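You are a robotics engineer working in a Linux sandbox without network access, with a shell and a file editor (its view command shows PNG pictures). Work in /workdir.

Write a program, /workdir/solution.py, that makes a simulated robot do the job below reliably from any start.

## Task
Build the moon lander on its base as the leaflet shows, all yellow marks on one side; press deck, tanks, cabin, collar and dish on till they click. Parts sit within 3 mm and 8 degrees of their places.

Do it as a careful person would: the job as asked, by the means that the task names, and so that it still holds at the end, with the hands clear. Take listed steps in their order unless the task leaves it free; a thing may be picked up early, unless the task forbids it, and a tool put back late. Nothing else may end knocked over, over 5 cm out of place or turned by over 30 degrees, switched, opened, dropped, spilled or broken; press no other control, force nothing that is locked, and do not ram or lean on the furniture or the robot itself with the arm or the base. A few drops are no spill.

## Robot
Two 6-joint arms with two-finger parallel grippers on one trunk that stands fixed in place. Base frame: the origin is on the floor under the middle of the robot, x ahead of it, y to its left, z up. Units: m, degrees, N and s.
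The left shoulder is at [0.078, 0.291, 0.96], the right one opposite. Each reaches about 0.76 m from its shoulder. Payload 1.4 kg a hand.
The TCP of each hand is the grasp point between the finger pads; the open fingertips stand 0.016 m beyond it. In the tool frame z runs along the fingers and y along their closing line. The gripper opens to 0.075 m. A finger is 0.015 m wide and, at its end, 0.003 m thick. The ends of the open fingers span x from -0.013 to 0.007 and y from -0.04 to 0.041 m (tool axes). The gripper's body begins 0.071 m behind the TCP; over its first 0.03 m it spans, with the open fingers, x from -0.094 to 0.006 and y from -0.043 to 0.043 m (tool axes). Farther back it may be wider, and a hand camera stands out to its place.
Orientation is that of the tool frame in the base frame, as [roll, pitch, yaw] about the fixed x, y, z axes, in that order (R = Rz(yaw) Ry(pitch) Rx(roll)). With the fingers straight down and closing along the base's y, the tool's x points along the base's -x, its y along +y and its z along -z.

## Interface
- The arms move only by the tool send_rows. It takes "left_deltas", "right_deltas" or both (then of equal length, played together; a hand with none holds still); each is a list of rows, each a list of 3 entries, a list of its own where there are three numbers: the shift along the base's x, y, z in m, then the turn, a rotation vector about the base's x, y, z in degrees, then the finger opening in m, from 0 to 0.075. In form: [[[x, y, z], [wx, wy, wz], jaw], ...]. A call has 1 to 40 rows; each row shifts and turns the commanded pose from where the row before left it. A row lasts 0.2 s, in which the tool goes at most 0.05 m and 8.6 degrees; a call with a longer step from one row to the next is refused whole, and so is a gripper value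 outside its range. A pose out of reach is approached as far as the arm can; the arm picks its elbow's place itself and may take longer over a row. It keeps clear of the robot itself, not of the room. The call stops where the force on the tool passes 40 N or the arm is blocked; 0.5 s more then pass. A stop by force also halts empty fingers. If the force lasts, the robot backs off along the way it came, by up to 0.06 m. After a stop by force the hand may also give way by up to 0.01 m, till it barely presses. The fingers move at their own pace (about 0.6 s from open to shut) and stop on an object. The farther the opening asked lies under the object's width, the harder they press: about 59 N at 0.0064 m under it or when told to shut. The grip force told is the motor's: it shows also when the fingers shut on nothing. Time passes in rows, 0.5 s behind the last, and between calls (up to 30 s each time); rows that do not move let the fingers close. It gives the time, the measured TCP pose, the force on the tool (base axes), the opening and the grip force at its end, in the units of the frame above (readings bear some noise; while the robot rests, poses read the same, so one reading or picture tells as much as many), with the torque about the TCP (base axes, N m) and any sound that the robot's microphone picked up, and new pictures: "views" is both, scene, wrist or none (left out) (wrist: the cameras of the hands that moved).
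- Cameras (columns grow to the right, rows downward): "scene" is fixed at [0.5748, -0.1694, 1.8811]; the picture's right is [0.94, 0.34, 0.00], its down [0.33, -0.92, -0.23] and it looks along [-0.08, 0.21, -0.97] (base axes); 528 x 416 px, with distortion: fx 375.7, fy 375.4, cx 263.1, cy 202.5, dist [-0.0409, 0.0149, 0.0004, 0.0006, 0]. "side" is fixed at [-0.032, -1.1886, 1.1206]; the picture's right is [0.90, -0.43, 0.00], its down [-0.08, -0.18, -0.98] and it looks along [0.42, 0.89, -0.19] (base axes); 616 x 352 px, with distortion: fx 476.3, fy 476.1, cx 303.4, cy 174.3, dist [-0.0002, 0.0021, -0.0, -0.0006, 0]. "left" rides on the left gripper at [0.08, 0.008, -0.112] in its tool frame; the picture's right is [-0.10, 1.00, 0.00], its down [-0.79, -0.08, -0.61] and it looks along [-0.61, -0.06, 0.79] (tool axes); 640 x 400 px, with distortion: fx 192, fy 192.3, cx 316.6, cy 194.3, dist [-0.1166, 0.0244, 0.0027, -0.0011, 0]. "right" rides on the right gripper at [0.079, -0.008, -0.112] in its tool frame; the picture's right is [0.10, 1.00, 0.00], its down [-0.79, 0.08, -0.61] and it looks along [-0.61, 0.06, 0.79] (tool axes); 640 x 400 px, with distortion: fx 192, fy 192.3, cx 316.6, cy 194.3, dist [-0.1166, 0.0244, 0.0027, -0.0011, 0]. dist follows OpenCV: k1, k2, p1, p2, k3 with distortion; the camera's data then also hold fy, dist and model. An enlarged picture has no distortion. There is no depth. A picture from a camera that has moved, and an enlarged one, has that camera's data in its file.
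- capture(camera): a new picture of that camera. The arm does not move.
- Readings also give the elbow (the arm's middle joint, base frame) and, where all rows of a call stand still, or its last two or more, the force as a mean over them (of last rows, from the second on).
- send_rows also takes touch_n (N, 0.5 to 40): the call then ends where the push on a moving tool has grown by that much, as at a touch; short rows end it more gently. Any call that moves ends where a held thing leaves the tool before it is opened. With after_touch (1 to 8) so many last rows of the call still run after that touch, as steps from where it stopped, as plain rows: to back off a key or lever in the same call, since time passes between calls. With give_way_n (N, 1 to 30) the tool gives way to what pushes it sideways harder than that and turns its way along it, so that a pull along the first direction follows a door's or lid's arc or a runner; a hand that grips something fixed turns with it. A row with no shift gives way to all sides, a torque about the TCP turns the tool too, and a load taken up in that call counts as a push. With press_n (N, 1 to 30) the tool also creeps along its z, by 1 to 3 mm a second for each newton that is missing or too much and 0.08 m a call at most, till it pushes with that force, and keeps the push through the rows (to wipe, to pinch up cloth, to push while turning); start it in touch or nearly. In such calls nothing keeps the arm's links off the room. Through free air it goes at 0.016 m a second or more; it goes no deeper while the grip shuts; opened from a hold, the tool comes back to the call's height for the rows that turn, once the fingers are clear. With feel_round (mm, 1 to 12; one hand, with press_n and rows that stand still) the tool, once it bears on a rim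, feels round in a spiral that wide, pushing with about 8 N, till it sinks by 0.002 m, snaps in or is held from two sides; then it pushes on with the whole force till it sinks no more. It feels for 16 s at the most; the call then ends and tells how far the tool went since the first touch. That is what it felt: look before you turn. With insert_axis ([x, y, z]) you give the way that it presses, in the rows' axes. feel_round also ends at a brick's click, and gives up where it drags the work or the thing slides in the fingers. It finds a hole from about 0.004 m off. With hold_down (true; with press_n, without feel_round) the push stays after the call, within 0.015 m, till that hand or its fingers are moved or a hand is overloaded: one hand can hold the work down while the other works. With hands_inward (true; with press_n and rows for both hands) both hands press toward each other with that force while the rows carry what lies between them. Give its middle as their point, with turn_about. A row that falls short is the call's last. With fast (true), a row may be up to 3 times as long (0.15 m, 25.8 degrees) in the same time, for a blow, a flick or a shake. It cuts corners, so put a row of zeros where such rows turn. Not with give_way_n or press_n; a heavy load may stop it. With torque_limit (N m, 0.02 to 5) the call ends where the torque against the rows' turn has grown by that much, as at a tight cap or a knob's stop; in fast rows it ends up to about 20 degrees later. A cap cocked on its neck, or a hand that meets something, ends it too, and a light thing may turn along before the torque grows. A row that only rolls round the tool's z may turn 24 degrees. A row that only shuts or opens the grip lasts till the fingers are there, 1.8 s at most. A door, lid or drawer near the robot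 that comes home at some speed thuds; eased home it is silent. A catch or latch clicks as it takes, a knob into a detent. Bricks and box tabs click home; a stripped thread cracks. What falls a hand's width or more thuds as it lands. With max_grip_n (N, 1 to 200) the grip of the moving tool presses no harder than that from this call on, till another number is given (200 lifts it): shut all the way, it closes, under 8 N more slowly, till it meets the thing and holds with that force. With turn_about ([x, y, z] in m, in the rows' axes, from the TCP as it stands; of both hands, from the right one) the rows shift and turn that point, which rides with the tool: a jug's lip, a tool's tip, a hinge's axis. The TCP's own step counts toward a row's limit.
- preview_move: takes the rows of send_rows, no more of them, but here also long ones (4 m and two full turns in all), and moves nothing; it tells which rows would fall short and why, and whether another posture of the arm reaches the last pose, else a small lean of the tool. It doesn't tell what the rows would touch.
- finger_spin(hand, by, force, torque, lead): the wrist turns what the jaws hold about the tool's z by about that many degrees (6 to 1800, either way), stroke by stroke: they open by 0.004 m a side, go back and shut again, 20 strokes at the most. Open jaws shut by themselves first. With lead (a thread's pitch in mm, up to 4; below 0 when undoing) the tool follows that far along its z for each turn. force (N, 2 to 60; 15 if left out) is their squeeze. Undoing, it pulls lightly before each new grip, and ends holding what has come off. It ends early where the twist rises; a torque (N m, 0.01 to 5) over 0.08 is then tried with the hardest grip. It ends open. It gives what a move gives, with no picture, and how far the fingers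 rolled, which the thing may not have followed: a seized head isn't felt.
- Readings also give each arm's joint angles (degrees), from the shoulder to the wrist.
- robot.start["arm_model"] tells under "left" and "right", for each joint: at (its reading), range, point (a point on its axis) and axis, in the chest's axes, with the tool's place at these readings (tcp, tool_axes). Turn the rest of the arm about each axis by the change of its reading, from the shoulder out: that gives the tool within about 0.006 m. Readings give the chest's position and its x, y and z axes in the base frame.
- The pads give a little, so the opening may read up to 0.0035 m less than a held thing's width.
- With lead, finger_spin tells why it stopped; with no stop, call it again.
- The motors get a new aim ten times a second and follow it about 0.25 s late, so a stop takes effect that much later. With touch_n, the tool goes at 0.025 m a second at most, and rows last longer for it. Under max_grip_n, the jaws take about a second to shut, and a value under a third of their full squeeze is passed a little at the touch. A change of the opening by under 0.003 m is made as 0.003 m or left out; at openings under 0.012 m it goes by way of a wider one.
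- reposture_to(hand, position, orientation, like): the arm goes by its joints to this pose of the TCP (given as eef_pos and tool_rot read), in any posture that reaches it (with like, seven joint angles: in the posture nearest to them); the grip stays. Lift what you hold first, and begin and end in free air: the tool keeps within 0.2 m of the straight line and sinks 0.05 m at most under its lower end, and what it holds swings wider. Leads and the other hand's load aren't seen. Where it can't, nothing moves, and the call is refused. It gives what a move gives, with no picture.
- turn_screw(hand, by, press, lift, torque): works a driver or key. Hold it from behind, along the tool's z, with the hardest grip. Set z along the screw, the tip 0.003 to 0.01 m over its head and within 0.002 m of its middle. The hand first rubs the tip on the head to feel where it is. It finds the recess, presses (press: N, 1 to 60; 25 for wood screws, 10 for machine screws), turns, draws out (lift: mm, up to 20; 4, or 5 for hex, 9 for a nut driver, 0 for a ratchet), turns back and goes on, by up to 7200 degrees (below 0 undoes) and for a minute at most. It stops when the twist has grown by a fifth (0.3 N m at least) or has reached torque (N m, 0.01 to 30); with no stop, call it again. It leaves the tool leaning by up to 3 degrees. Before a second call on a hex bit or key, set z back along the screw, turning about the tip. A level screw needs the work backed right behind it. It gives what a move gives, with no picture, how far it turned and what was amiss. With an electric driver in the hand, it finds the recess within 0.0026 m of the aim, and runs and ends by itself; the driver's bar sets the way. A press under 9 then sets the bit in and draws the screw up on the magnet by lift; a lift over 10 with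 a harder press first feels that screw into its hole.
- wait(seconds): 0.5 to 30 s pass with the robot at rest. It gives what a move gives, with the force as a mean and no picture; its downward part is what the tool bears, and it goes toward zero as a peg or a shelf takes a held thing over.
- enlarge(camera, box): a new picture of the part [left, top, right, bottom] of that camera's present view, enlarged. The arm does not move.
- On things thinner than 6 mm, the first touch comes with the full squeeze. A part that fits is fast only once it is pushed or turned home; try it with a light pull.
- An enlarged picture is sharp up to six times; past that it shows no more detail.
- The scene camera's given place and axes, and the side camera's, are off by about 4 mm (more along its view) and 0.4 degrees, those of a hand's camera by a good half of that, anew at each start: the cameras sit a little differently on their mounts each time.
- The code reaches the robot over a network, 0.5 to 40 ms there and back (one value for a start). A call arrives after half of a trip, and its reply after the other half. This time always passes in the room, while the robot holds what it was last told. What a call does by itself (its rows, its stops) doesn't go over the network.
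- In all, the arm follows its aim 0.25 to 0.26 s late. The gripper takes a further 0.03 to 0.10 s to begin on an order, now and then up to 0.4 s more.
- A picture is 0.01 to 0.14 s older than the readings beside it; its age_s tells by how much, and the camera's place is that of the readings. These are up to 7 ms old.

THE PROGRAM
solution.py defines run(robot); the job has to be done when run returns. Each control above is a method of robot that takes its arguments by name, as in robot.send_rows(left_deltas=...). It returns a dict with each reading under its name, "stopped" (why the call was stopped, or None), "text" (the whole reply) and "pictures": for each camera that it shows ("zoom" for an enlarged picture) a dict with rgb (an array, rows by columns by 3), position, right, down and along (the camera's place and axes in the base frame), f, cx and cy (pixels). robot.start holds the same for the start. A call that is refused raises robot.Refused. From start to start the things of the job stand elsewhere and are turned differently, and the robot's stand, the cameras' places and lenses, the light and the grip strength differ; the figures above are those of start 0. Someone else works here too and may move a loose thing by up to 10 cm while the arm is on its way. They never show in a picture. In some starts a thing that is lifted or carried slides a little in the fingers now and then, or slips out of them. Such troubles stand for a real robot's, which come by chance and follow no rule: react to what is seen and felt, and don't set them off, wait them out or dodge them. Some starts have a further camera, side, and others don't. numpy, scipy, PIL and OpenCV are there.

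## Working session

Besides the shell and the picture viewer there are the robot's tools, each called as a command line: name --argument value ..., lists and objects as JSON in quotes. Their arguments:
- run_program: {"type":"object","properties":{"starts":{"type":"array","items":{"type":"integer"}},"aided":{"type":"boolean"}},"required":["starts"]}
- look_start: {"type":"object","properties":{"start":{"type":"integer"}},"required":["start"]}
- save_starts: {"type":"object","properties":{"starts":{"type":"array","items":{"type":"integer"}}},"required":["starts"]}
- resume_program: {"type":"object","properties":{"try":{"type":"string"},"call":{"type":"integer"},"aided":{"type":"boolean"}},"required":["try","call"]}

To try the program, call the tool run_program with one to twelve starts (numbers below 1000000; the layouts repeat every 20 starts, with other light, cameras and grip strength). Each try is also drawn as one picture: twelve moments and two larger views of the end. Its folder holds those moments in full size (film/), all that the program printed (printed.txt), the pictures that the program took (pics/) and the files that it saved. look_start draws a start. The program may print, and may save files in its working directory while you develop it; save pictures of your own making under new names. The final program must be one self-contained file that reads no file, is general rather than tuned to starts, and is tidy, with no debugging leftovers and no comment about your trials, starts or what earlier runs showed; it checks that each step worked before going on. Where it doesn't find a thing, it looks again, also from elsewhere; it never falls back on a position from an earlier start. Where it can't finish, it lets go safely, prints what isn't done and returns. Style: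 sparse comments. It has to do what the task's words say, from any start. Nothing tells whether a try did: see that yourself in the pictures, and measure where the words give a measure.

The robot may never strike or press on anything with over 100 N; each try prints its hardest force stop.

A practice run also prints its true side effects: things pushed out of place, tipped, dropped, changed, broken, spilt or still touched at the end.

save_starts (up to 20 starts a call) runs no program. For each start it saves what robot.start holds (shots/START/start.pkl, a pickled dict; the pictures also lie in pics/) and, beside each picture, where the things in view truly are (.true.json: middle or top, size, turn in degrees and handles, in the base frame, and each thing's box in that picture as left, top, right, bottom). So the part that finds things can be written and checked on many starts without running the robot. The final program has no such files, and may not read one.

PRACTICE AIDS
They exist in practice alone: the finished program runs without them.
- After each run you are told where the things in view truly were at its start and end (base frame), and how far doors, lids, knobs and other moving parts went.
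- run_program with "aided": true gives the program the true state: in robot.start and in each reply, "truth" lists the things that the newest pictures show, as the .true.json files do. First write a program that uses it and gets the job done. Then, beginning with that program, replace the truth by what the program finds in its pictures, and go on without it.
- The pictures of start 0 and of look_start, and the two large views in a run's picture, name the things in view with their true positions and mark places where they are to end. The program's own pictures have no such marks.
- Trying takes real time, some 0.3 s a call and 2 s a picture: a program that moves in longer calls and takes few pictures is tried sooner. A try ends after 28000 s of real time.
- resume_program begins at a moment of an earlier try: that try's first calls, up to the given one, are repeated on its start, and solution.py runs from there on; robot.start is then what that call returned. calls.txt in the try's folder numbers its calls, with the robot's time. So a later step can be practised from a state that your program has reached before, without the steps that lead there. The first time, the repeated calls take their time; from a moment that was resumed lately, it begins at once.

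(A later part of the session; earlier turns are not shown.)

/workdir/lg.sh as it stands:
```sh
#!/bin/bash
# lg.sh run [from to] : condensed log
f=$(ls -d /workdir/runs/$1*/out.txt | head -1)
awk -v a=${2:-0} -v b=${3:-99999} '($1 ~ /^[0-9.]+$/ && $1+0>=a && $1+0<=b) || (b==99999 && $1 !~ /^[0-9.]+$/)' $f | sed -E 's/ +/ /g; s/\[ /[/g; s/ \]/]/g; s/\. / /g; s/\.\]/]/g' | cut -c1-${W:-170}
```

View /workdir/v/a.png

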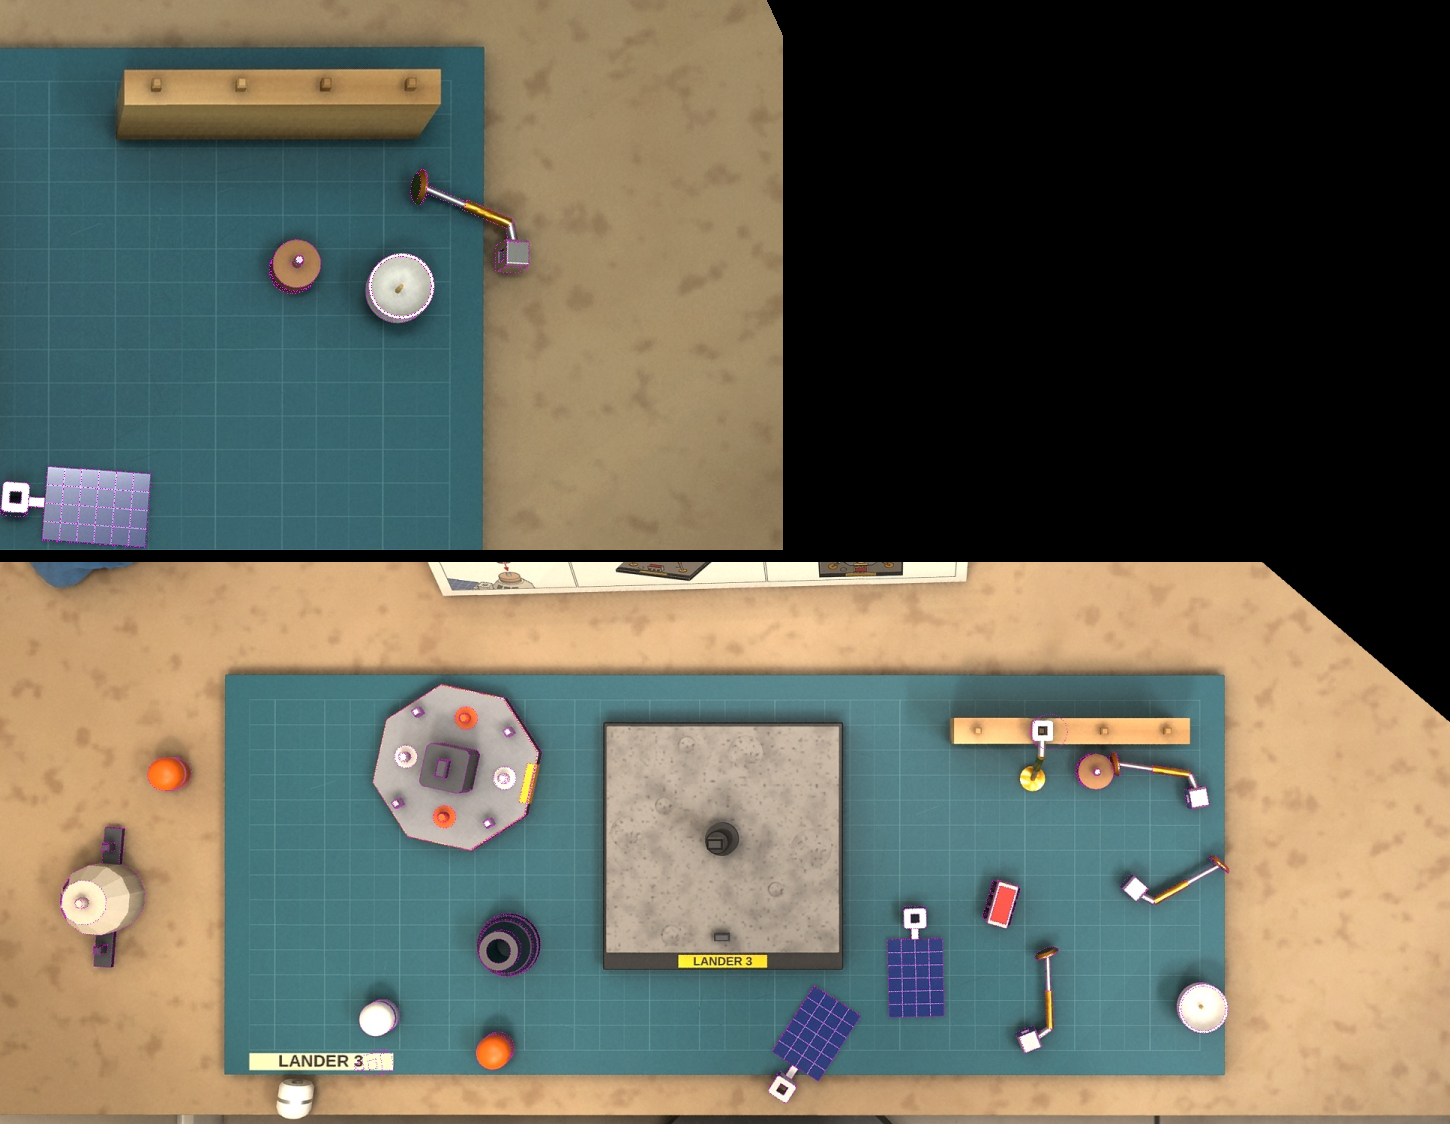

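```bash
cd /workdir; ./lg.sh 016_start29 290 330 | grep -v "route\|found" | cut -c1-140; ./lg.sh 016_start39 536 560 | grep -v "route\|found\|follow" | cut -c1-160
```

```text
 290.5 follow right step [0.02 -3.58 -1.83 5.42 0.01 0.02] miss [-0.02 0.22 0.44 -0.17 0 -0.05]
 290.5 fit#390 leg obj score 0.64 n 147 strain 0.8 [-0.2 0.5 1.2] [0.4 -1.9 0.2]
 290.5 == leg set down right 9.7 q [51 51 83 28 86 -94] grip [36 11 -33] [-0.3 -0.9 -0] [0.9 -0.3 0.3] call 264
 296.1 follow right step [42.72 -4.77 7.67 -2.22 -1.71 -3.18] miss [0.26 0.57 -0.21 0.22 -0.4 -0.24]
 296.1 fit#391 mat+base+rack+deck cam score 0.50 n 1845 strain 3.3 [-0.8 0.2 -3.3] [-0.6 0.2 0.3]
 296.1 fit#392 leg obj score 0.67 n 147 strain 0.1 [-0.1 0 -0.1] [0.4 -0.4 0.1]
 298.7 follow right step [-0.54 2.72 0.79 -4.11 0.11 0.57] miss [-0.18 -0.05 -0.47 0.36 -0.14 -0.05]
 300.6 follow right step [0 0.97 0 0 0 0] miss [-0.05 -0.35 0.12 -0.12 -0.07 -0.07]
 304.5 follow right step [-0.01 -3.71 -1.87 5.61 -0 -0.01] miss [-0.06 0.36 -0.36 0.18 -0 -0.07]
 304.5 == leg pick right 4.3 q [71 70 59 46 132 -95] grip [0 12 22] [-0 -0.8 -0.6] [1 -0 0] call 272
 307.5 follow right step [20.05 18.33 -20.12 14.7 46.98 -0.85] miss [-0.07 0.07 -0.23 0.42 -0.69 -0.21]
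 307.5 fit#393 mat+base+rack+deck cam score 0.48 n 2693 strain 3.4 [-0.6 -0.2 -4.8] [-0.2 0.2 -0]
 307.5 fit#394 leg obj score 0.64 n 361 strain 0.5 [1.6 0.1 -0.3] [0.6 -1.8 -0.3]
 310.0 follow right step [0.18 3.52 0.59 -5.4 2.23 0.67] miss [-0.02 -0.4 0.26 -0.14 -0.35 -0.5]
 310.0 fit#395 leg obj score 0.61 n 383 strain 1.0 [-1.2 0.6 0.3] [-0.2 0.9 0]
 310.0 settle [-1.3 -1 -5.2] [-0.3 0.6 -0.3]
 311.6 follow right step [0.1 0.67 -0.15 0 0 0] miss [-0.01 -0.02 -0.48 0.38 -0.06 0]
 311.6 settle [-0.5 -1.2 -2.1] [0.1 0.5 -0.4]
 313.2 follow right step [0 0.16 0.15 0 0 0] miss [-0.07 -0.13 -0.15 -0.01 0 0.04]
 313.2 settle [-0.5 -1.1 -1.8] [0.1 0.5 -0.4]
 314.8 follow right step [0 0.13 0.15 0 0 0] miss [0.05 -0.06 0.7 -0.08 0.23 -0.06]
 314.8 settle [0.6 3 1.9] [1 0.3 -0.4]
 316.3 follow right step [0 0.09 -0.65 0 0 0] miss [0 0.11 0.3 0.08 0.2 0.03]
 317.4 closed on 18.7 of 15.7
 317.4 HITCH close < pick < advance < build the fingers missed the leg
 321.3 follow right step [-0.01 -4.44 0.46 4 -0 -0.01] miss [-0.05 0.01 0.16 -0.24 -0 -0.07]
 328.8 follow right step [-125.79 -90.56 54.5 26.07 -43.94 95.05] miss [0.82 -0.63 -0.32 -0.36 0.96 -0.24]
 328.8 fit#396 mat cam score 0.59 n 9116 strain 3.3 [-8.4 1.8 -2.3] [-0.1 -0.4 -0.1]
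 328.8 fit#397 cabin obj score 0.74 n 315 strain 0.6 [-0.7 -0 -0] [-0 -0 5.3]
 328.8 fit#398 cabin obj score 0.62 n 354 strain 0.3 [-1 -0.4 0] [-0 -0 -1.4]
 328.8 fit#399 cabin obj score 0.74 n 315 strain 5.0 [-0.6 -3 -1] [-11.7 -0.4 5.6]
 328.8 fit#400 cabin obj score 0.33 n 214 strain 2.7 [1.8 1.9 1.6] [-2.7 3.9 4.5]
 328.8 fit#401 cabin obj score 0.31 n 291 strain 1.2 [1.1 2.4 -0.2] [1.6 -3.5 -2.8]
 328.8 fit#402 cabin obj score 0.38 n 271 strain 8.4 [0 -3 -0.9] [3 -6.7 -9.4]
 328.8 fit#403 cabin obj score 0.25 n 269 strain 6.5 [4.8 2.1 -3.2] [1 -14.6 -5.6]
 328.8 fit#404 cabin obj score 0.63 n 356 strain 5.1 [-0.7 -3 -1] [-11.7 -0.3 5.6]
 328.8 fit#405 cabin obj score 0.74 n 315 strain 0.0 [0 -0 -0] [-0.1 -0.1 -0]
 328.8 fit#406 cabin obj score 0.74 n 315 strain 0.0 [-0 -0 -0] [-0 -0 0]
 328.8 fit#407 cabin obj score 0.74 n 315 strain 0.0 [0 -0.1 -0] [-0.1 -0.2 -0.1]
 328.8 fit#408 cabin obj score 0.74 n 315 strain 0.0 [-0.1 -0 -0] [-0 -0 -0.1]
 328.8 fit#409 wing obj score 0.86 n 367 strain 0.1 [-0.7 -1.3 -0] [0 0 1.7]
 328.8 fit#410 wing obj score 0.57 n 202 strain 1.5 [-3.2 -3.7 -0] [1 -0.5 8.2]
 328.8 fit#411 wing obj score 0.84 n 369 strain 1.2 [-0.9 -0.6 -3.5] [-2.4 -5 1.2]
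 328.8 fit#412 wing obj score 0.60 n 206 strain 1.1 [-0 1.6 -2.1] [-1.3 -3.5 -3.4]
 328.8 fit#413 wing obj score 0.67 n 198 strain 0.8 [-1 0.2 1.3] [1.6 1.8 1.1]
 328.8 fit#414 wing obj score 0.61 n 386 strain 6.3 [-2.7 4.1 1.9] [13.6 3 6.2]
 328.8 fit#415 wing obj score 0.17 n 202 strain 9.9 [9.5 5.9 -6.6] [-4.2 16.3 5]
 328.8 fit#416 wing obj score 0.86 n 367 strain 0.0 [0 0 -0] [0.1 0 -0]
 328.8 fit#417 wing obj score 0.86 n 367 strain 0.0 [0 0 -0] [0 0 0]
 328.8 fit#418 wing obj score 0.86 n 367 strain 0.0 [0 0 -0.4] [-0.1 -0.6 -0]
 328.8 fit#419 wing obj score 0.86 n 367 strain 0.0 [-0 0 -0] [0 0 -0]
 328.8 fit#420 wing obj score 0.69 n 355 strain 0.0 [-0.2 0.6 -0] [-0 0 0.6]
 328.8 fit#421 wing obj score 0.31 n 285 strain 2.7 [-3 1.4 0.2] [-6.5 -5.6 -2.2]
 328.8 fit#422 wing obj score 0.33 n 154 strain 1.2 [3.6 1.8 -0.5] [-2 2.9 -1]
 328.8 fit#423 wing obj score 0.30 n 149 strain 11.3 [-1.2 -4.5 0.8] [4.6 7.6 20.2]
 328.8 fit#424 wing obj score 0.33 n 337 strain 11.3 [5.9 11.4 -5.4] [-13.2 12.6 5.6]
 328.8 fit#425 wing obj score 0.33 n 346 strain 8.6 [6.6 4.4 4.4] [2.4 -15.9 8]
 328.8 fit#426 wing obj score 0.19 n 376 strain 10.7 [-2.2 -12 1.7] [-11.8 5.7 0.3]
 328.8 fit#427 wing obj score 0.68 n 343 strain 0.0 [0.1 -0.3 -0.8] [-2 -0.2 -0.2]
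 328.8 fit#428 wing obj score 0.69 n 355 strain 0.0 [0 0 -0] [-0 0 0]
 328.8 fit#429 wing obj score 0.31 n 285 strain 0.0 [-0.2 0.2 -0.1] [-0.4 -0.2 -0.3]
 328.8 fit#430 wing obj score 0.26 n 355 strain 4.5 [3.5 2.5 0] [-0 -0 -1]
 328.8 fit#431 wing obj score 0.08 n 355 strain 8.5 [3.9 0.7 0] [-0 0 -7]
 328.8 fit#432 wing obj score 0.09 n 355 strain 3.4 [1.1 -5.7 0] [0 -0 9.5]
 328.8 fit#433 wing obj score 0.12 n 353 strain 37.9 [18.7 -7.5 -0.1] [0 -0 30.9]
 328.8 fit#434 wing obj score 0.07 n 335 strain 14.0 [-17 10.7 0] [0 -0 -28.6]
 328.8 fit#435 wing obj score 0.10 n 329 strain 4.7 [10.6 1.9 0.1] [0 0 12.4]
 328.8 fit#436 wing obj score 0.12 n 429 strain 20.4 [-5.1 8.1 -5.3] [16.2 -5.5 -2.2]
 328.8 fit#437 wing obj score 0.19 n 147 strain 17.3 [7.8 -4.5 2.3] [0 -13.2 10.6]
 328.8 fit#438 wing obj score 0.12 n 384 strain 21.3 [-7.8 -0.6 4.8] [-10.5 12 5.6]
 328.8 fit#439 wing obj score 0.20 n 156 strain 26.1 [-15 0.9 -1.2] [2.3 -3.7 -9.9]
 328.8 fit#440 wing obj score 0.09 n 396 strain 13.7 [-6.9 4.7 -2.2] [0.7 8.5 7.4]
 328.8 fit#441 wing obj score 0.09 n 410 strain 20.3 [4 1.1 4.6] [3.4 18.9 -7.5]
 328.8 fit#442 wing obj score 0.12 n 353 strain 3.7 [3.5 4.9 -4.8] [7.6 -8.2 -2.6]
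 328.8 fit#443 wing obj score 0.10 n 356 strain 2.7 [2.4 2.4 0] [0 -0 -6.8]
 328.8 fit#444 wing obj score 0.12 n 353 strain 2.2 [2.3 -0.8 -6.5] [13.8 -12.2 3.1]
 328.8 fit#445 wing obj score 0.11 n 354 strain 1.0 [1.5 1.4 -0] [0 -0 -4]
 328.8 fit#446 dish obj score 0.77 n 118 strain 0.5 [-0.8 -0.4 0] [0 0 -4.6]
 328.8 fit#447 dish obj score 0.43 n 122 strain 0.8 [1.3 -1.2 0] [0 0 0.1]
 328.8 fit#448 dish obj score 0.37 n 122 strain 0.5 [0.5 -1.7 0] [0 -0 -2.2]
 328.8 fit#449 dish obj score 0.37 n 123 strain 0.6 [1.8 0.3 0] [0 -0 2.1]
 328.8 fit#450 dish obj score 0.34 n 121 strain 0.9 [0.5 -2.3 0] [-0 0 -5.2]
 328.8 fit#451 dish obj score 0.31 n 121 strain 1.8 [2.7 0.5 0] [0 -0 8.7]
 328.8 fit#452 dish obj score 0.27 n 117 strain 4.6 [4 -1.3 0] [0 -0 13]
 328.8 fit#453 dish obj score 0.25 n 117 strain 2.7 [3.2 -0.6 0] [-0 -0 -12.7]
 328.8 fit#454 dish obj score 0.26 n 135 strain 23.7 [-9.9 -2 -0.1] [-0 -0 12.9]
 328.8 fit#455 dish obj score 0.75 n 100 strain 0.4 [-0.4 -0.7 -0.2] [-0.2 2.9 1.5]
 328.8 fit#456 dish obj score 0.64 n 115 strain 10.5 [-3.1 -5.3 -1.8] [-14.2 7.7 -8]
 328.8 fit#457 dish obj score 0.80 n 116 strain 5.1 [-0.7 -4.2 -0.5] [-10.8 -2.6 6]
 328.8 fit#458 dish obj score 0.65 n 118 strain 9.2 [0.7 3.5 -2.6] [16.6 -3.5 7.1]
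 328.8 fit#459 dish obj score 0.53 n 112 strain 3.0 [1.9 -3.5 0.3] [3.6 1.7 -0.2]
 328.8 fit#460 dish obj score 0.44 n 117 strain 0.5 [-0.1 -1.5 -0.2] [1.9 -2 1.7]
 328.8 fit#461 dish obj score 0.43 n 116 strain 3.7 [3.1 -2 0.3] [1.9 -1.3 0.5]
 328.8 fit#462 dish obj score 0.47 n 118 strain 5.2 [2.5 0.3 2.2] [7.4 10.4 -5.8]
 328.8 fit#463 dish obj score 0.72 n 113 strain 1.7 [-0.6 -1.2 0] [-3 1.4 10]
 328.8 fit#464 dish obj score 0.78 n 118 strain 0.3 [-0 -0 0] [-0 0 -4.4]
 328.8 fit#465 dish obj score 0.73 n 115 strain 1.4 [-0.3 -1.2 -0] [-2.9 0.6 8.9]
 328.8 fit#466 dish obj score 0.77 n 118 strain 0.2 [0.1 -0.4 0] [0 0 -3.4]
 328.8 fit#467 orange tank obj score 0.80 n 81 strain 0.4 [0.4 -0.9 -0] [0 0 -3.7]
 328.8 fit#468 orange tank obj score 0.35 n 109 strain 0.5 [0.3 -1.5 -0] [0 -0 0.5]
 328.8 fit#469 orange tank obj score 0.42 n 75 strain 1.4 [-0.1 -1.5 -0] [-0 0 -6.8]
 328.8 fit#470 orange tank obj score 0.29 n 96 strain 1.1 [-0.3 -2.3 -0] [0 0 7.9]
 328.8 fit#471 orange tank obj score 0.34 n 93 strain 7.7 [5.4 0.9 0.1] [-0 0 3.5]
 328.8 fit#472 orange tank obj score 0.36 n 76 strain 11.7 [0.6 6.9 0.1] [-0 -0 -1.9]
 328.8 fit#473 orange tank obj score 0.85 n 38 strain 3.7 [1.2 4.4 0.7] [7.1 -2.4 3.8]
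 328.8 fit#474 orange tank obj score 0.46 n 86 strain 2.3 [1 0.4 -0.6] [5.1 -3 1.6]
 328.8 fit#475 orange tank obj score 0.80 n 67 strain 8.6 [0.5 0.9 -3] [-13.3 6.7 -2]
 328.8 fit#476 orange tank obj score 0.64 n 113 strain 1.2 [0.4 -0.7 0.1] [3 -1.4 -7.2]
 328.8 fit#477 orange tank obj score 0.54 n 115 strain 15.0 [1.1 5.3 4.6] [-20 4.9 -5.2]
 328.8 fit#478 orange tank obj score 0.70 n 74 strain 2.7 [-1.3 1.2 -0.6] [7.1 -2.6 -4.1]
 328.8 fit#479 orange tank obj score 0.56 n 72 strain 3.6 [1.4 -0.4 -1.5] [2.8 -7.9 -6.1]
 328.8 fit#480 orange tank obj score 0.44 n 103 strain 7.9 [-3.2 -3.6 2.3] [11.7 -10.3 -3.8]
 328.8 fit#481 orange tank obj score 0.78 n 75 strain 0.3 [-0.3 0.6 -0] [1.9 1.5 -4.4]
 328.8 fit#482 orange tank obj score 0.79 n 81 strain 0.7 [0.1 0.1 -0] [0 -0 6.6]
 328.8 fit#483 orange tank obj score 0.79 n 63 strain 0.0 [-0.4 0.3 0.1] [1.9 1.4 -0.4]
 328.8 fit#484 orange tank obj score 0.80 n 77 strain 1.8 [-1.3 -1.9 -0] [0 -0 5.7]
 328.8 fit#485 orange tank obj score 0.78 n 74 strain 0.1 [-0.2 0.4 -0] [0 -0 2.1]
 328.8 fit#486 orange tank obj score 0.49 n 81 strain 0.1 [0.6 0.6 0] [0 0.5 0.1]
 328.8 fit#487 orange tank obj score 0.92 n 34 strain 0.7 [-1.7 0.3 -0.3] [0.4 3.9 3]
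 328.8 fit#488 orange tank obj score 0.61 n 75 strain 1.6 [0.7 -1.2 -0.6] [-5.9 -0.3 4.3]
 328.8 fit#489 orange tank obj score 0.49 n 121 strain 0.5 [0.5 -0.4 0.1] [-0.2 -1.9 4.6]
 328.8 fit#490 orange tank obj score 0.46 n 111 strain 6.5 [-0.8 -0.4 2.5] [-6.5 10.7 4.5]
 328.8 fit#491 orange tank obj score 0.78 n 75 strain 1.2 [-1 1.7 -0.1] [4.3 2 -5]
 328.8 fit#492 orange tank obj score 0.49 n 116 strain 0.3 [0.6 1 0.1] [-0.1 1 -3.4]
 328.8 fit#493 orange tank obj score 0.79 n 48 strain 25.4 [-6.4 6.1 -4.5] [10.4 24.6 14.4]
 328.8 fit#494 orange tank obj score 0.77 n 77 strain 0.0 [0.1 0.4 -0] [1.8 -0.6 -0.9]
 328.8 fit#495 orange tank obj score 0.76 n 74 strain 0.0 [0 0 -0] [0 -0 -1.3]
 328.8 fit#496 orange tank obj score 0.77 n 77 strain 0.1 [0.2 0.4 -0] [1.6 -1.3 1.4]
 328.8 fit#497 orange tank obj score 0.78 n 77 strain 0.2 [-0 -0 -0] [0 -0 3.1]
 328.8 fit#498 white tank obj score 0.85 n 76 strain 2.3 [-2.9 -0.8 -0] [0 -0 -1.2]
 328.8 fit#499 white tank obj score 0.34 n 103 strain 4.2 [1.3 3.8 0] [-0 0 2]
 328.8 fit#500 white tank obj score 0.42 n 72 strain 2.2 [-2.2 -1.8 -0] [-0 0 4]
 328.8 fit#501 white tank obj score 0.32 n 72 strain 2.2 [-2.7 1.1 -0] [0 -0 -0.2]
 328.8 fit#502 white tank obj score 0.37 n 93 strain 0.4 [-1.1 -1.2 -0] [-0 -0 4.1]
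 328.8 fit#503 white tank obj score 0.34 n 86 strain 2.4 [-0.2 -3.1 -0] [0 0 -6.4]
 328.8 fit#504 white tank obj score 0.42 n 73 strain 10.5 [-0.6 6.3 0.1] [-0 -0 7.2]
 328.8 fit#505 white tank obj score 0.29 n 70 strain 3.0 [-1.9 2.4 0] [-0 -0 -2.2]
 328.8 fit#506 white tank obj score 0.28 n 72 strain 5.7 [-2.3 3.7 0] [-0 -0 5.4]
 328.8 fit#507 white tank obj score 0.45 n 70 strain 13.7 [-0.3 6.3 -3.2] [-13.7 -0.6 -5.9]
 328.8 fit#508 white tank obj score 0.74 n 73 strain 6.8 [-0.8 -0.9 -1.3] [11.4 4.1 -1.4]
 328.8 fit#509 white tank obj score 0.60 n 120 strain 1.1 [-0.8 -0.6 0.2] [5.3 -2.1 -1.7]
 328.8 fit#510 white tank obj score 0.93 n 43 strain 7.5 [1.1 3 0.3] [10.8 -10.9 -4.2]
 328.8 fit#511 white tank obj score 0.40 n 86 strain 0.4 [0.9 -0.8 -0.1] [0.3 -0.1 3.3]
 328.8 fit#512 white tank obj score 0.41 n 75 strain 8.9 [-0.4 3.8 -3.2] [-7.1 -11.7 -2.7]
 328.8 fit#513 white tank obj score 0.92 n 61 strain 17.2 [0.9 -0.2 -4] [-21.3 2.4 -9.5]
 328.8 fit#514 white tank obj score 0.38 n 66 strain 1.1 [1.7 0.2 0.9] [4.4 1 -3.9]
 328.8 fit#515 white tank obj score 0.84 n 77 strain 0.1 [0.2 0.2 -0] [0.9 -0.6 -1.8]
 328.8 fit#516 white tank obj score 0.84 n 76 strain 0.0 [-0 -0 -0] [0 -0 -1.6]
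 328.8 fit#517 white tank obj score 0.95 n 38 strain 0.0 [0.4 0.2 0.2] [1.1 -1.6 -0.4]
 328.8 fit#518 white tank obj score 0.83 n 72 strain 0.6 [-0.8 -1.3 -0] [0 -0 1.2]
 328.8 fit#519 white tank obj score 0.87 n 80 strain 0.2 [-0 -0.8 -0] [0 -0 0.8]
 328.8 fit#520 white tank obj score 0.40 n 78 strain 1.2 [-2.5 0.2 -0] [-0 0 4]
 328.8 fit#521 white tank obj score 0.39 n 92 strain 4.4 [3.8 2.7 0] [-0 -0 -11.4]
 328.8 fit#522 white tank obj score 0.45 n 109 strain 3.8 [1.1 -4.3 -0] [0 -0 6.8]
 328.8 fit#523 white tank obj score 0.32 n 72 strain 3.7 [-2.2 3 0] [-0 -0 1.8]
 328.8 fit#524 white tank obj score 0.39 n 76 strain 1.8 [1.9 2.4 0] [-0 -0 -6.8]
 328.8 fit#525 white tank obj score 0.33 n 100 strain 4.3 [0.6 3.7 0.1] [-0 -0 -2.7]
 328.8 fit#526 white tank obj score 0.51 n 76 strain 0.5 [0.3 0 -0] [-0 0 -4.6]
 328.8 fit#527 white tank obj score 0.24 n 70 strain 1.1 [-2.1 -0.5 -0] [-0 -0 -0.6]
 328.8 fit#528 white tank obj score 0.92 n 40 strain 6.2 [2.5 1.2 -1.5] [-8.7 2.8 -3.2]
 328.8 fit#529 white tank obj score 0.79 n 81 strain 3.1 [0.2 -0.9 -0.5] [6.6 2.3 -0.7]
 328.8 fit#530 white tank obj score 0.30 n 88 strain 0.6 [-0.8 0.9 0.2] [0.7 0.8 -1.1]
 328.8 fit#531 white tank obj score 0.45 n 89 strain 1.1 [-0.1 -1.7 1] [-4.2 1.8 -0.4]
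 328.8 fit#532 white tank obj score 0.56 n 107 strain 5.2 [0.1 0.9 -0.5] [8.2 1.6 6.1]
 328.8 fit#533 white tank obj score 0.46 n 94 strain 3.8 [-2.1 -2.4 1.8] [7.4 -8 1]
 328.8 fit#534 white tank obj score 0.38 n 89 strain 1.1 [-1.1 1.2 -0.5] [-1.9 1.9 6]
 328.8 fit#535 white tank obj score 0.49 n 119 strain 8.4 [3 4.3 2.2] [-8.9 2.8 -2.5]
 328.8 fit#536 white tank obj score 0.88 n 79 strain 0.0 [0.1 0.4 -0] [1.5 -0.5 0.8]
 328.8 fit#537 white tank obj score 0.87 n 79 strain 0.0 [0 -0 -0] [0 -0 0.3]
 328.8 fit#538 white tank obj score 0.94 n 40 strain 0.0 [0.1 -0.1 -0.1] [-1.1 -0.5 0.5]
 328.8 fit#539 white tank obj score 0.87 n 78 strain 1.1 [-0.9 -1.8 -0] [0 -0 -0.6]
 328.8 fit#540 collar obj score 0.74 n 109 strain 0.2 [0.8 -0.5 0] [-0 -0 0]
 328.8 fit#541 collar obj score 0.75 n 52 strain 1.6 [2.1 -1.6 0.1] [-3.1 -2.8 -3.9]
 328.8 fit#542 collar obj score 0.64 n 100 strain 3.6 [0.7 0.6 0.7] [-9.3 -4 0.3]
 328.8 fit#543 collar obj score 0.78 n 63 strain 3.0 [1.2 -0.8 0.4] [9.5 -0.1 -2.3]
 328.8 fit#544 collar obj score 0.65 n 103 strain 4.4 [-0.3 0.1 0.7] [8.3 -7.5 2.2]
 328.8 fit#545 collar obj score 0.71 n 94 strain 22.0 [-2.1 1.6 -4] [10.5 25.9 3.1]
 328.8 fit#546 collar obj score 0.71 n 90 strain 5.2 [1.9 1 1] [-11.2 7.3 3]
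 328.8 fit#547 collar obj score 0.54 n 103 strain 3.9 [2.7 -0 1.5] [-1.8 9.4 -4.6]
 328.8 fit#548 collar obj score 0.57 n 103 strain 5.4 [0.1 2.3 1.6] [-13.6 3.1 -1.2]
 328.8 fit#549 collar obj score 0.73 n 110 strain 0.0 [0.3 -0 -0] [-0.2 -1.5 0.1]
 328.8 fit#550 collar obj score 0.74 n 110 strain 0.0 [0 -0 0] [-0 -0 -0.3]
 328.8 fit#551 collar obj score 0.66 n 49 strain 0.1 [-0.9 0 -0.2] [-2.3 -2.6 1]
 328.8 fit#552 collar obj score 0.75 n 110 strain 0.1 [-0.4 0.5 -0] [0 -0 1.2]
 328.8 fit#553 leg obj score 0.50 n 166 strain 1.7 [1 -2.4 0] [-0 -0 1]
 328.8 fit#554 leg obj score 0.65 n 162 strain 7.7 [3.6 3.9 -2.9] [-14.6 6.3 -4.1]
 328.8 fit#555 leg obj score 0.53 n 164 strain 1.1 [-3 -0.6 1] [3.2 -1.7 5.2]
 328.8 fit#556 leg obj score 0.62 n 136 strain 0.7 [-1 1.1 -0.9] [-0.2 -2.6 -0.7]
 328.8 fit#557 leg obj score 0.51 n 142 strain 4.3 [-3.1 0.4 2.6] [9.3 -5 6.2]
 328.8 fit#558 leg obj score 0.53 n 155 strain 2.3 [0.6 2.2 -1] [-8.3 2.6 2]
 328.8 fit#559 leg obj score 0.64 n 142 strain 0.4 [-1 -0.1 1] [-1.3 5.1 2.4]
 328.8 fit#560 leg obj score 0.50 n 166 strain 0.6 [-0.7 -2 -0] [-0 -0 1.9]
 328.8 fit#561 leg obj score 0.63 n 150 strain 0.1 [-0.4 -0.6 1.2] [4.1 -1.3 0.6]
 328.8 fit#562 leg obj score 0.50 n 166 strain 1.2 [0.3 -2.3 -0] [-0 -0 0.9]
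 328.8 fit#563 leg obj score 0.48 n 166 strain 0.1 [1.1 0.2 -0] [0 0 1.2]
 328.8 fit#564 leg obj score 0.46 n 150 strain 6.2 [2.7 -1.7 3.7] [-4.6 9.1 -2.3]
 328.8 fit#565 leg obj score 0.49 n 161 strain 3.9 [-0.7 1.9 -0.3] [3.3 10.4 1.1]
 328.8 fit#566 leg obj score 0.43 n 162 strain 0.8 [1.1 0.1 0.5] [-2.8 -3.9 2.8]
 328.8 fit#567 leg obj score 0.48 n 165 strain 3.9 [-1.7 0.5 -2.5] [0.9 -11.6 -0.1]
 328.8 fit#568 leg obj score 0.62 n 169 strain 3.9 [-0 0.2 2.5] [-1.7 11.5 1.3]
 328.8 fit#569 leg obj score 0.64 n 170 strain 0.0 [-0.1 0 0.4] [-0.2 1.6 -0]
 328.8 fit#570 leg obj score 0.48 n 166 strain 0.1 [-0.9 0.2 -0] [0 0 -2.5]
 328.8 fit#571 leg obj score 0.64 n 171 strain 0.5 [0.9 0.2 -2.8] [6.7 1.6 2.6]
 328.8 fit#572 leg obj score 0.48 n 166 strain 0.0 [0 -0 -0] [0 0 0.2]
 328.8 fit#573 leg obj score 0.48 n 171 strain 1.5 [-1.1 2.1 -0] [0 0 -1.7]
 328.8 fit#574 leg obj score 0.66 n 165 strain 2.7 [0.5 1.9 -2.5] [-9.1 2.7 -2.3]
 328.8 fit#575 leg obj score 0.44 n 163 strain 1.1 [3.6 -0.3 -0.7] [-1.7 -4.8 -4.8]
 328.8 fit#576 leg obj score 0.50 n 158 strain 3.6 [2.3 -1.9 3.8] [2.6 8.7 1.5]
 328.8 fit#577 leg obj score 0.42 n 165 strain 2.8 [0.2 0.7 -1.3] [-3.8 -0.9 -6.8]
 328.8 fit#578 leg obj score 0.22 n 127 strain 6.5 [2 -1 0.7] [-2.6 7 -7]
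 328.8 fit#579 leg obj score 0.65 n 165 strain 0.0 [-0 0.1 -0.4] [-2.2 1.7 0.3]
 328.8 fit#580 leg obj score 0.48 n 171 strain 0.7 [-1.2 1 -0] [0 0 -0.3]
 328.8 fit#581 leg obj score 0.50 n 158 strain 0.0 [-0 -0.4 0.2] [0.9 -0.3 0.3]
 328.8 fit#582 leg obj score 0.48 n 171 strain 4.2 [-1.9 3.7 -0] [0 0 -0.4]
 328.8 NOTE survey 12 loose []
 328.8 == leg pick left 10.0 q [46 37 113 23 114 -61] grip [-4 10 7] [0.3 -1 0] [0 0 -1] call 303
 539.7 == white tank pick right 3.5 q [70 59 73 4 108 16] grip [-8 0 25] [0.7 0 -0.7] [0 1 0] call 449
 544.2 fit#757 mat+base+rack+deck cam score 0.21 n 1336 strain 4.4 [-2.9 -1 -3.1] [-0.5 -0 0.6]
 544.2 fit#758 mat+base+rack+deck cam score 0.21 n 1333 strain 0.9 [-2.6 -1.5 -3.4] [-0.5 -0.1 0.7]
 544.2 HITCH locate < orient < pick < advance < build the right camera does not show what it should
 556.2 fit#759 mat cam score 0.58 n 9115 strain 1.2 [4.6 -2.5 -1.8] [0.1 0.2 -0]
 556.2 fit#760 cabin obj score 0.72 n 286 strain 0.3 [-0.7 -0.9 -0] [-0 0 -0.2]
 556.2 fit#761 cabin obj score 0.59 n 338 strain 0.1 [-0.5 -0.1 0] [-0 0 -1.6]
 556.2 fit#762 cabin obj score 0.69 n 291 strain 21.7 [1.2 -1.7 -3] [-5.7 -19.7 0.6]
 556.2 fit#763 cabin obj score 0.40 n 268 strain 0.9 [0.2 -1.5 0.5] [-1.9 0.5 -2.6]
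 556.2 fit#764 cabin obj score 0.36 n 254 strain 3.5 [1.3 -2.5 -1.3] [8.7 1 -4.7]
 556.2 fit#765 cabin obj score 0.30 n 277 strain 16.3 [3.2 -6.1 -4.1] [11.8 2.3 -4.1]
 556.2 fit#766 cabin obj score 0.37 n 268 strain 23.9 [1.8 -5.2 6.8] [4.9 -22.8 -9.8]
 556.2 fit#767 cabin obj score 0.49 n 363 strain 14.1 [0.9 -1.8 -2.4] [-4.6 -15.9 2]
 556.2 fit#768 cabin obj score 0.72 n 291 strain 0.0 [-0.1 -0 0] [0 0.3 0.1]
 556.2 fit#769 cabin obj score 0.72 n 286 strain 0.0 [-0 -0 -0] [0 0 0]
 556.2 fit#770 cabin obj score 0.72 n 291 strain 0.0 [0.1 -0.1 -0] [-0.2 -0.4 -0.1]
 556.2 fit#771 cabin obj score 0.72 n 286 strain 0.0 [-0 0 -0] [0 0 -0.2]
 556.2 fit#772 wing obj score 0.82 n 362 strain 0.4 [0.6 -1 0] [-0 0 -1.1]
 556.2 fit#773 wing obj score 0.58 n 200 strain 1.0 [-0.2 0.4 1.7] [2.1 2.9 2.3]
 556.2 fit#774 wing obj score 0.77 n 355 strain 9.4 [-2.8 -0.3 -9.7] [-12.3 -13.1 1.6]
 556.2 fit#775 wing obj score 0.59 n 173 strain 2.2 [2.8 0 -0.5] [-3.5 7.3 -2.1]
 556.2 fit#776 wing obj score 0.83 n 355 strain 2.2 [0.7 1.4 1.4] [4.8 -6.5 -1.7]
 556.2 fit#777 wing obj score 0.79 n 359 strain 13.0 [0.9 3.3 10.6] [16.8 9.2 -4.6]
 556.2 fit#778 wing obj score 0.18 n 161 strain 6.8 [-4.7 0.1 -3.1] [9.1 -8.4 -3.9]
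 556.2 fit#779 wing obj score 0.83 n 362 strain 0.0 [-0.1 -0 0.1] [-0.1 1 0.1]
 556.2 fit#780 wing obj score 0.82 n 362 strain 0.0 [0 -0 0] [-0 0 0]
 556.2 fit#781 wing obj score 0.83 n 362 strain 0.0 [-0.1 -0.1 -0.3] [-0.7 0.8 0.2]
 556.2 fit#782 wing obj score 0.82 n 362 strain 0.0 [-0.1 -0.1 0] [-0 0 0.2]
 556.2 fit#783 wing obj score 0.82 n 376 strain 0.0 [-0.6 0.1 0] [-0 0 1.3]
 556.2 fit#784 wing obj score 0.66 n 388 strain 0.6 [-2.4 -0.9 0] [0 0 -3.7]
 556.2 fit#785 wing obj score 0.57 n 206 strain 1.5 [2.7 1.2 3.5] [5.4 -2.4 -1.4]
 556.2 fit#786 wing obj score 0.57 n 206 strain 7.8 [2.1 -1.5 2.1] [5.8 14 -6.8]
 556.2 fit#787 wing obj score 0.54 n 204 strain 4.5 [4.8 -3.8 4.7] [7.7 2.4 -7]
 556.2 fit#788 wing obj score 0.81 n 379 strain 7.6 [-1.3 -0.5 -6.8] [-13 -9.6 0.5]
 556.2 fit#789 wing obj score 0.53 n 196 strain 2.9 [2.5 -1 -3.9] [-4.3 6.7 -0]
 556.2 fit#790 wing obj score 0.15 n 203 strain 3.5 [-4.1 1.2 -0.8] [2 -5 0.6]
 556.2 fit#791 wing obj score 0.82 n 378 strain 0.0 [-0.1 0 -0] [0.1 0.9 0.1]
 556.2 fit#792 wing obj score 0.82 n 376 strain 0.0 [0 0 0] [-0 0 0]
 556.2 fit#793 wing obj score 0.82 n 378 strain 0.0 [-0.3 -0 -1.1] [-1.8 0.1 0.5]
 556.2 fit#794 wing obj score 0.82 n 376 strain 0.0 [-0.4 0.2 0] [-0 0 0.5]
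 556.2 fit#795 dish obj score 0.62 n 119 strain 1.5 [-0.8 0.5 0] [-0 0 9.2]
 556.2 fit#796 dish obj score 0.38 n 124 strain 1.1 [-1.2 -1.5 0] [0 -0 -2]
 556.2 fit#797 dish obj score 0.34 n 126 strain 1.1 [-2.5 0.2 0] [0 -0 -2.6]
 556.2 fit#798 dish obj score 0.36 n 124 strain 1.8 [-0.2 -2.7 0] [0 -0 10.3]
 556.2 fit#799 dish obj score 0.29 n 124 strain 1.7 [-0.7 -2.7 0] [-0 -0 9.4]
 556.2 fit#800 dish obj score 0.31 n 122 strain 2.7 [-3 -0 0] [0 0 -11]
 556.2 fit#801 dish obj score 0.15 n 132 strain 0.5 [0.4 -0.4 -0] [-0 0 -4.8]
 556.2 fit#802 dish obj score 0.17 n 125 strain 0.8 [-1.7 -0.9 0] [-0 0 6.5]
 556.2 fit#803 dish obj score 0.20 n 134 strain 24.9 [0.7 10.1 -0.1] [-0 0 10.7]
 556.2 fit#804 dish obj score 0.61 n 116 strain 7.9 [1.2 4 -2.4] [15.5 -3.8 1.2]
 556.2 fit#805 dish obj score 0.57 n 116 strain 15.8 [3.3 -6.7 -2.7] [-12.7 -15.8 8.2]
 556.2 fit#806 dish obj score 0.57 n 117 strain 10.2 [-6 1 -1.4] [5.7 14.8 -10.3]
 556.2 fit#807 dish obj score 0.62 n 122 strain 8.9 [0.6 -5 -1.3] [-16.7 -3.7 -1]
 556.2 fit#808 dish obj score 0.48 n 117 strain 0.4 [0.2 0 0.1] [-2.2 -1.8 1]
 556.2 fit#809 dish obj score 0.40 n 120 strain 0.5 [0.1 -0.2 0.3] [-0.6 -3.7 -1.3]
 556.2 fit#810 dish obj score 0.35 n 118 strain 4.9 [0.8 -1.6 2.1] [11.3 6.2 3.6]
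 556.2 fit#811 dish obj score 0.42 n 121 strain 3.4 [1.8 1.5 0.3] [-0.7 8.4 7.2]
 556.2 fit#812 dish obj score 0.59 n 117 strain 1.2 [-1.1 -2.1 0] [-6.3 2.7 -7]
 556.2 fit#813 dish obj score 0.61 n 118 strain 2.2 [0 0 0] [-0 0 -11.9]
 556.2 fit#814 dish obj score 0.58 n 100 strain 3.2 [3.2 1.5 -4.4] [16 -16.9 3.5]
 556.2 fit#815 dish obj score 0.36 n 124 strain 0.0 [0.1 -0.5 0] [0 -0 1]
 556.2 fit#816 orange tank obj score 0.74 n 70 strain 2.8 [-2.3 2.4 0] [-0 -0 2.7]
 556.2 fit#817 orange tank obj score 0.50 n 79 strain 3.6 [-0.9 0.6 0.3] [-1.8 6.9 3.6]
 556.2 fit#818 orange tank obj score 0.92 n 36 strain 0.8 [-0.6 1.7 0.4] [4.8 1.2 -0.8]
 556.2 fit#819 orange tank obj score 0.92 n 36 strain 3.3 [-1.9 7 0] [21.5 5.9 -1]
 556.2 fit#820 orange tank obj score 0.73 n 69 strain 0.4 [0 0.1 -0] [-0 -0 5.2]
 556.2 fit#821 orange tank obj score 0.91 n 37 strain 0.0 [-0 0.1 0] [0.4 0.3 -0.4]
 556.2 fit#822 orange tank obj score 0.75 n 69 strain 1.1 [0.4 -1.3 -0] [0 -0 -6.5]
 556.2 fit#823 orange tank obj score 0.72 n 98 strain 0.1 [0.1 0.9 -0] [-0 -0 1.5]
 556.2 fit#824 orange tank obj score 0.59 n 73 strain 0.4 [-0.5 1.5 0] [-0 -0 -2]
 556.2 fit#825 orange tank obj score 0.38 n 81 strain 1.0 [-0.8 0.1 0.5] [1.2 -5.2 -2]
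 556.2 fit#826 orange tank obj score 0.69 n 35 strain 1.4 [2 2 -0] [2.7 -1.4 -3.5]
 556.2 fit#827 orange tank obj score 0.75 n 98 strain 5.5 [-0.5 0.9 -1.6] [-4.6 8.5 10]
 556.2 fit#828 orange tank obj score 0.59 n 72 strain 4.8 [-1.3 4.3 1.6] [3.3 8.4 -10.6]
 556.2 fit#829 orange tank obj score 0.59 n 72 strain 6.3 [-0.6 3.3 -0] [3.2 1.7 -18.4]
 556.2 fit#830 orange tank obj score 0.65 n 51 strain 8.7 [-2.3 -2 -1.9] [-12.3 -1.2 16.3]
 556.2 fit#831 orange tank obj score 0.74 n 73 strain 1.5 [0.1 0.9 -1.3] [-4 -5.2 -4.3]
 556.2 fit#832 orange tank obj score 0.35 n 67 strain 0.2 [-0.9 -0.7 0.1] [0.5 -0.3 2.6]
 556.2 fit#833 orange tank obj score 0.78 n 97 strain 0.5 [0.3 -0 0.7] [-9.6 -2.4 -0.1]
 556.2 fit#834 orange tank obj score 0.72 n 98 strain 0.0 [-0 0 -0] [-0 -0 0]
 556.2 fit#835 orange tank obj score 0.77 n 71 strain 0.4 [0.1 0.1 -0.4] [-8.9 -0.9 -0.8]
 556.2 fit#836 orange tank obj score 0.58 n 71 strain 0.1 [-0.4 0.6 0] [-0 -0 -1.1]
 556.2 fit#837 white tank obj score 0.69 n 76 strain 0.9 [-0.1 -1.9 -0] [-0 0 -0.1]
 556.2 fit#838 white tank obj score 0.37 n 76 strain 1.4 [1.8 -0.6 -0] [-0 -0 2.4]
 556.2 fit#839 white tank obj score 0.34 n 106 strain 7.8 [-4.2 3.7 0.1] [-0 -0 -1]
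 556.2 fit#840 white tank obj score 0.29 n 72 strain 2.1 [-2.1 3.2 0] [0 -0 6.5]
 556.2 fit#841 white tank obj score 0.28 n 70 strain 7.8 [4.5 4.4 0] [-0 0 -9.4]
 556.2 fit#842 white tank obj score 0.27 n 76 strain 0.7 [0.5 1.4 0] [-0 -0 0.8]
 556.2 fit#843 white tank obj score 0.27 n 71 strain 3.0 [1.1 3.1 0] [0 -0 -5.9]
 556.2 fit#844 white tank obj score 0.28 n 69 strain 4.5 [-4.1 0.8 0] [-0 -0 -9.2]
 556.2 fit#845 white tank obj score 0.29 n 93 strain 4.1 [-3.4 2.4 0.1] [-0 -0 1.2]
 556.2 fit#846 white tank obj score 0.78 n 39 strain 6.0 [-0.5 2.6 -0.7] [5.8 -7.3 -11.7]
 556.2 fit#847 white tank obj score 0.37 n 68 strain 3.0 [2.8 0.6 -0.6] [-1.1 2.3 -3.6]
 556.2 fit#848 white tank obj score 0.78 n 36 strain 5.9 [-4.8 1.4 0.7] [5.7 11.5 6.2]
 556.2 fit#849 white tank obj score 0.34 n 69 strain 0.9 [0.6 0.5 -0.8] [-2.8 -2.6 1.7]
 556.2 fit#850 white tank obj score 0.41 n 82 strain 2.2 [0.9 -0.5 0.6] [-5.5 0.4 5]
 556.2 fit#851 white tank obj score 0.36 n 108 strain 14.7 [-5.6 5 1.1] [-3.7 -2.2 1.6]
 556.2 fit#852 white tank obj score 0.25 n 71 strain 3.5 [-3.3 2.4 0.1] [0.2 -1 1.4]
 556.2 fit#853 white tank obj score 0.83 n 61 strain 16.2 [0.6 -0.3 -4.6] [-14.4 -17.4 -5.2]
 556.2 fit#854 white tank obj score 0.70 n 76 strain 0.0 [-0 -0.3 -0] [-1 0.1 -0.8]
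 556.2 fit#855 white tank obj score 0.69 n 76 strain 0.0 [-0 -0.1 -0] [-0 0 -0.6]
 556.2 fit#856 white tank obj score 0.82 n 38 strain 0.1 [0.3 -0.3 -0.3] [-1.8 -1.6 -1.1]
 556.2 fit#857 white tank obj score 0.69 n 76 strain 1.0 [1.4 -1.5 -0] [-0 0 -0.4]
 556.2 fit#858 white tank obj score 0.14 n 70 strain 3.0 [3.2 -3.1 -0] [-0 0 5.6]
 556.2 fit#859 white tank obj score 0.14 n 90 strain 0.7 [-1.3 0.6 -0] [-0 0 6]
 556.2 fit#860 white tank obj score 0.21 n 72 strain 3.5 [-2.5 -3.1 -0] [-0 -0 1.8]
 556.2 fit#861 white tank obj score 0.12 n 70 strain 5.4 [0.6 -3.6 -0.1] [0.3 3.1 -6.1]
 556.2 fit#862 white tank obj score 0.15 n 90 strain 2.1 [1.7 -1.8 0.9] [2 5 -3.6]
 556.2 fit#863 white tank obj score 0.23 n 72 strain 1.4 [-1.5 -0.5 0.2] [-0.8 4.8 -6.5]
 556.2 fit#864 white tank obj score 0.15 n 73 strain 5.7 [4.2 -1.2 1] [-3.8 2.6 -0.4]
 556.2 fit#865 white tank obj score 0.27 n 87 strain 10.9 [-1.6 -5.2 -2.1] [8.1 2.7 -12.8]
 556.2 fit#866 white tank obj score 0.15 n 69 strain 2.0 [2.8 1.2 -0.8] [-2.6 2.1 -2.6]
 556.2 fit#867 white tank obj score 0.12 n 70 strain 3.8 [4.3 1 -0.6] [-2.7 0.2 -6.4]
 556.2 fit#868 white tank obj score 0.32 n 90 strain 24.0 [-4 -9.8 -0.6] [-3.4 0.8 -17.7]
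 556.2 fit#869 white tank obj score 0.10 n 85 strain 0.2 [0.3 -0.4 -1] [-2.3 3.2 0.9]
 556.2 fit#870 white tank obj score 0.15 n 90 strain 4.1 [4.7 -1 -0] [-0 0 -5.2]
 556.2 fit#871 white tank obj score 0.16 n 70 strain 0.5 [1.3 -0.4 -0.8] [3.3 -1.4 0.5]
 556.2 fit#872 white tank obj score 0.15 n 70 strain 0.1 [0.6 -0.5 -0] [0 -0 1.1]
 556.2 fit#873 collar obj score 0.75 n 114 strain 0.0 [0.2 0.4 0] [-0 0 0.3]
 556.2 fit#874 collar obj score 0.77 n 54 strain 1.1 [-1.6 -1 -0] [0.6 -0.6 -1.6]
 556.2 fit#875 collar obj score 0.76 n 96 strain 4.4 [-1.4 -0.4 0.2] [5.8 3.9 -8.7]
 556.2 fit#876 collar obj score 0.71 n 106 strain 3.7 [-0.6 0.5 0.6] [-10 -0.5 -5.1]
 556.2 fit#877 collar obj score 0.74 n 114 strain 13.4 [-0.3 -3.5 -1.5] [-20.9 -5.4 3.4]
 556.2 fit#878 collar obj score 0.73 n 113 strain 16.5 [-4.9 -2.2 -1.9] [-12.7 20.2 3]
 556.2 fit#879 collar obj score 0.60 n 104 strain 5.6 [2 -0.5 1.4] [8.5 10.8 1.6]
 556.2 fit#880 collar obj score 0.65 n 70 strain 11.8 [-1.4 0.7 2.5] [0.1 -19.3 8.1]
 556.2 fit#881 collar obj score 0.41 n 96 strain 2.5 [-3 0.1 0.1] [0.1 -0.4 6.1]
 556.2 fit#882 collar obj score 0.75 n 116 strain 0.0 [-0.4 -0.4 0] [-1.6 1.5 0.5]
 556.2 fit#883 collar obj score 0.75 n 114 strain 0.0 [0 0 0] [-0 0 0.3]
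 556.2 fit#884 collar obj score 0.76 n 114 strain 0.0 [0 -0.4 -0] [-2 -0.4 1.3]
 556.2 fit#885 collar obj score 0.75 n 113 strain 0.0 [-0 0.1 0] [-0 0 1.1]
 556.2 NOTE survey 8 loose []
 556.2 == white tank pick right 3.7 q [59 70 48 30 57 -46] grip [-8 0 25] [0.7 0 -0.7] [0 1 0] call 482
```

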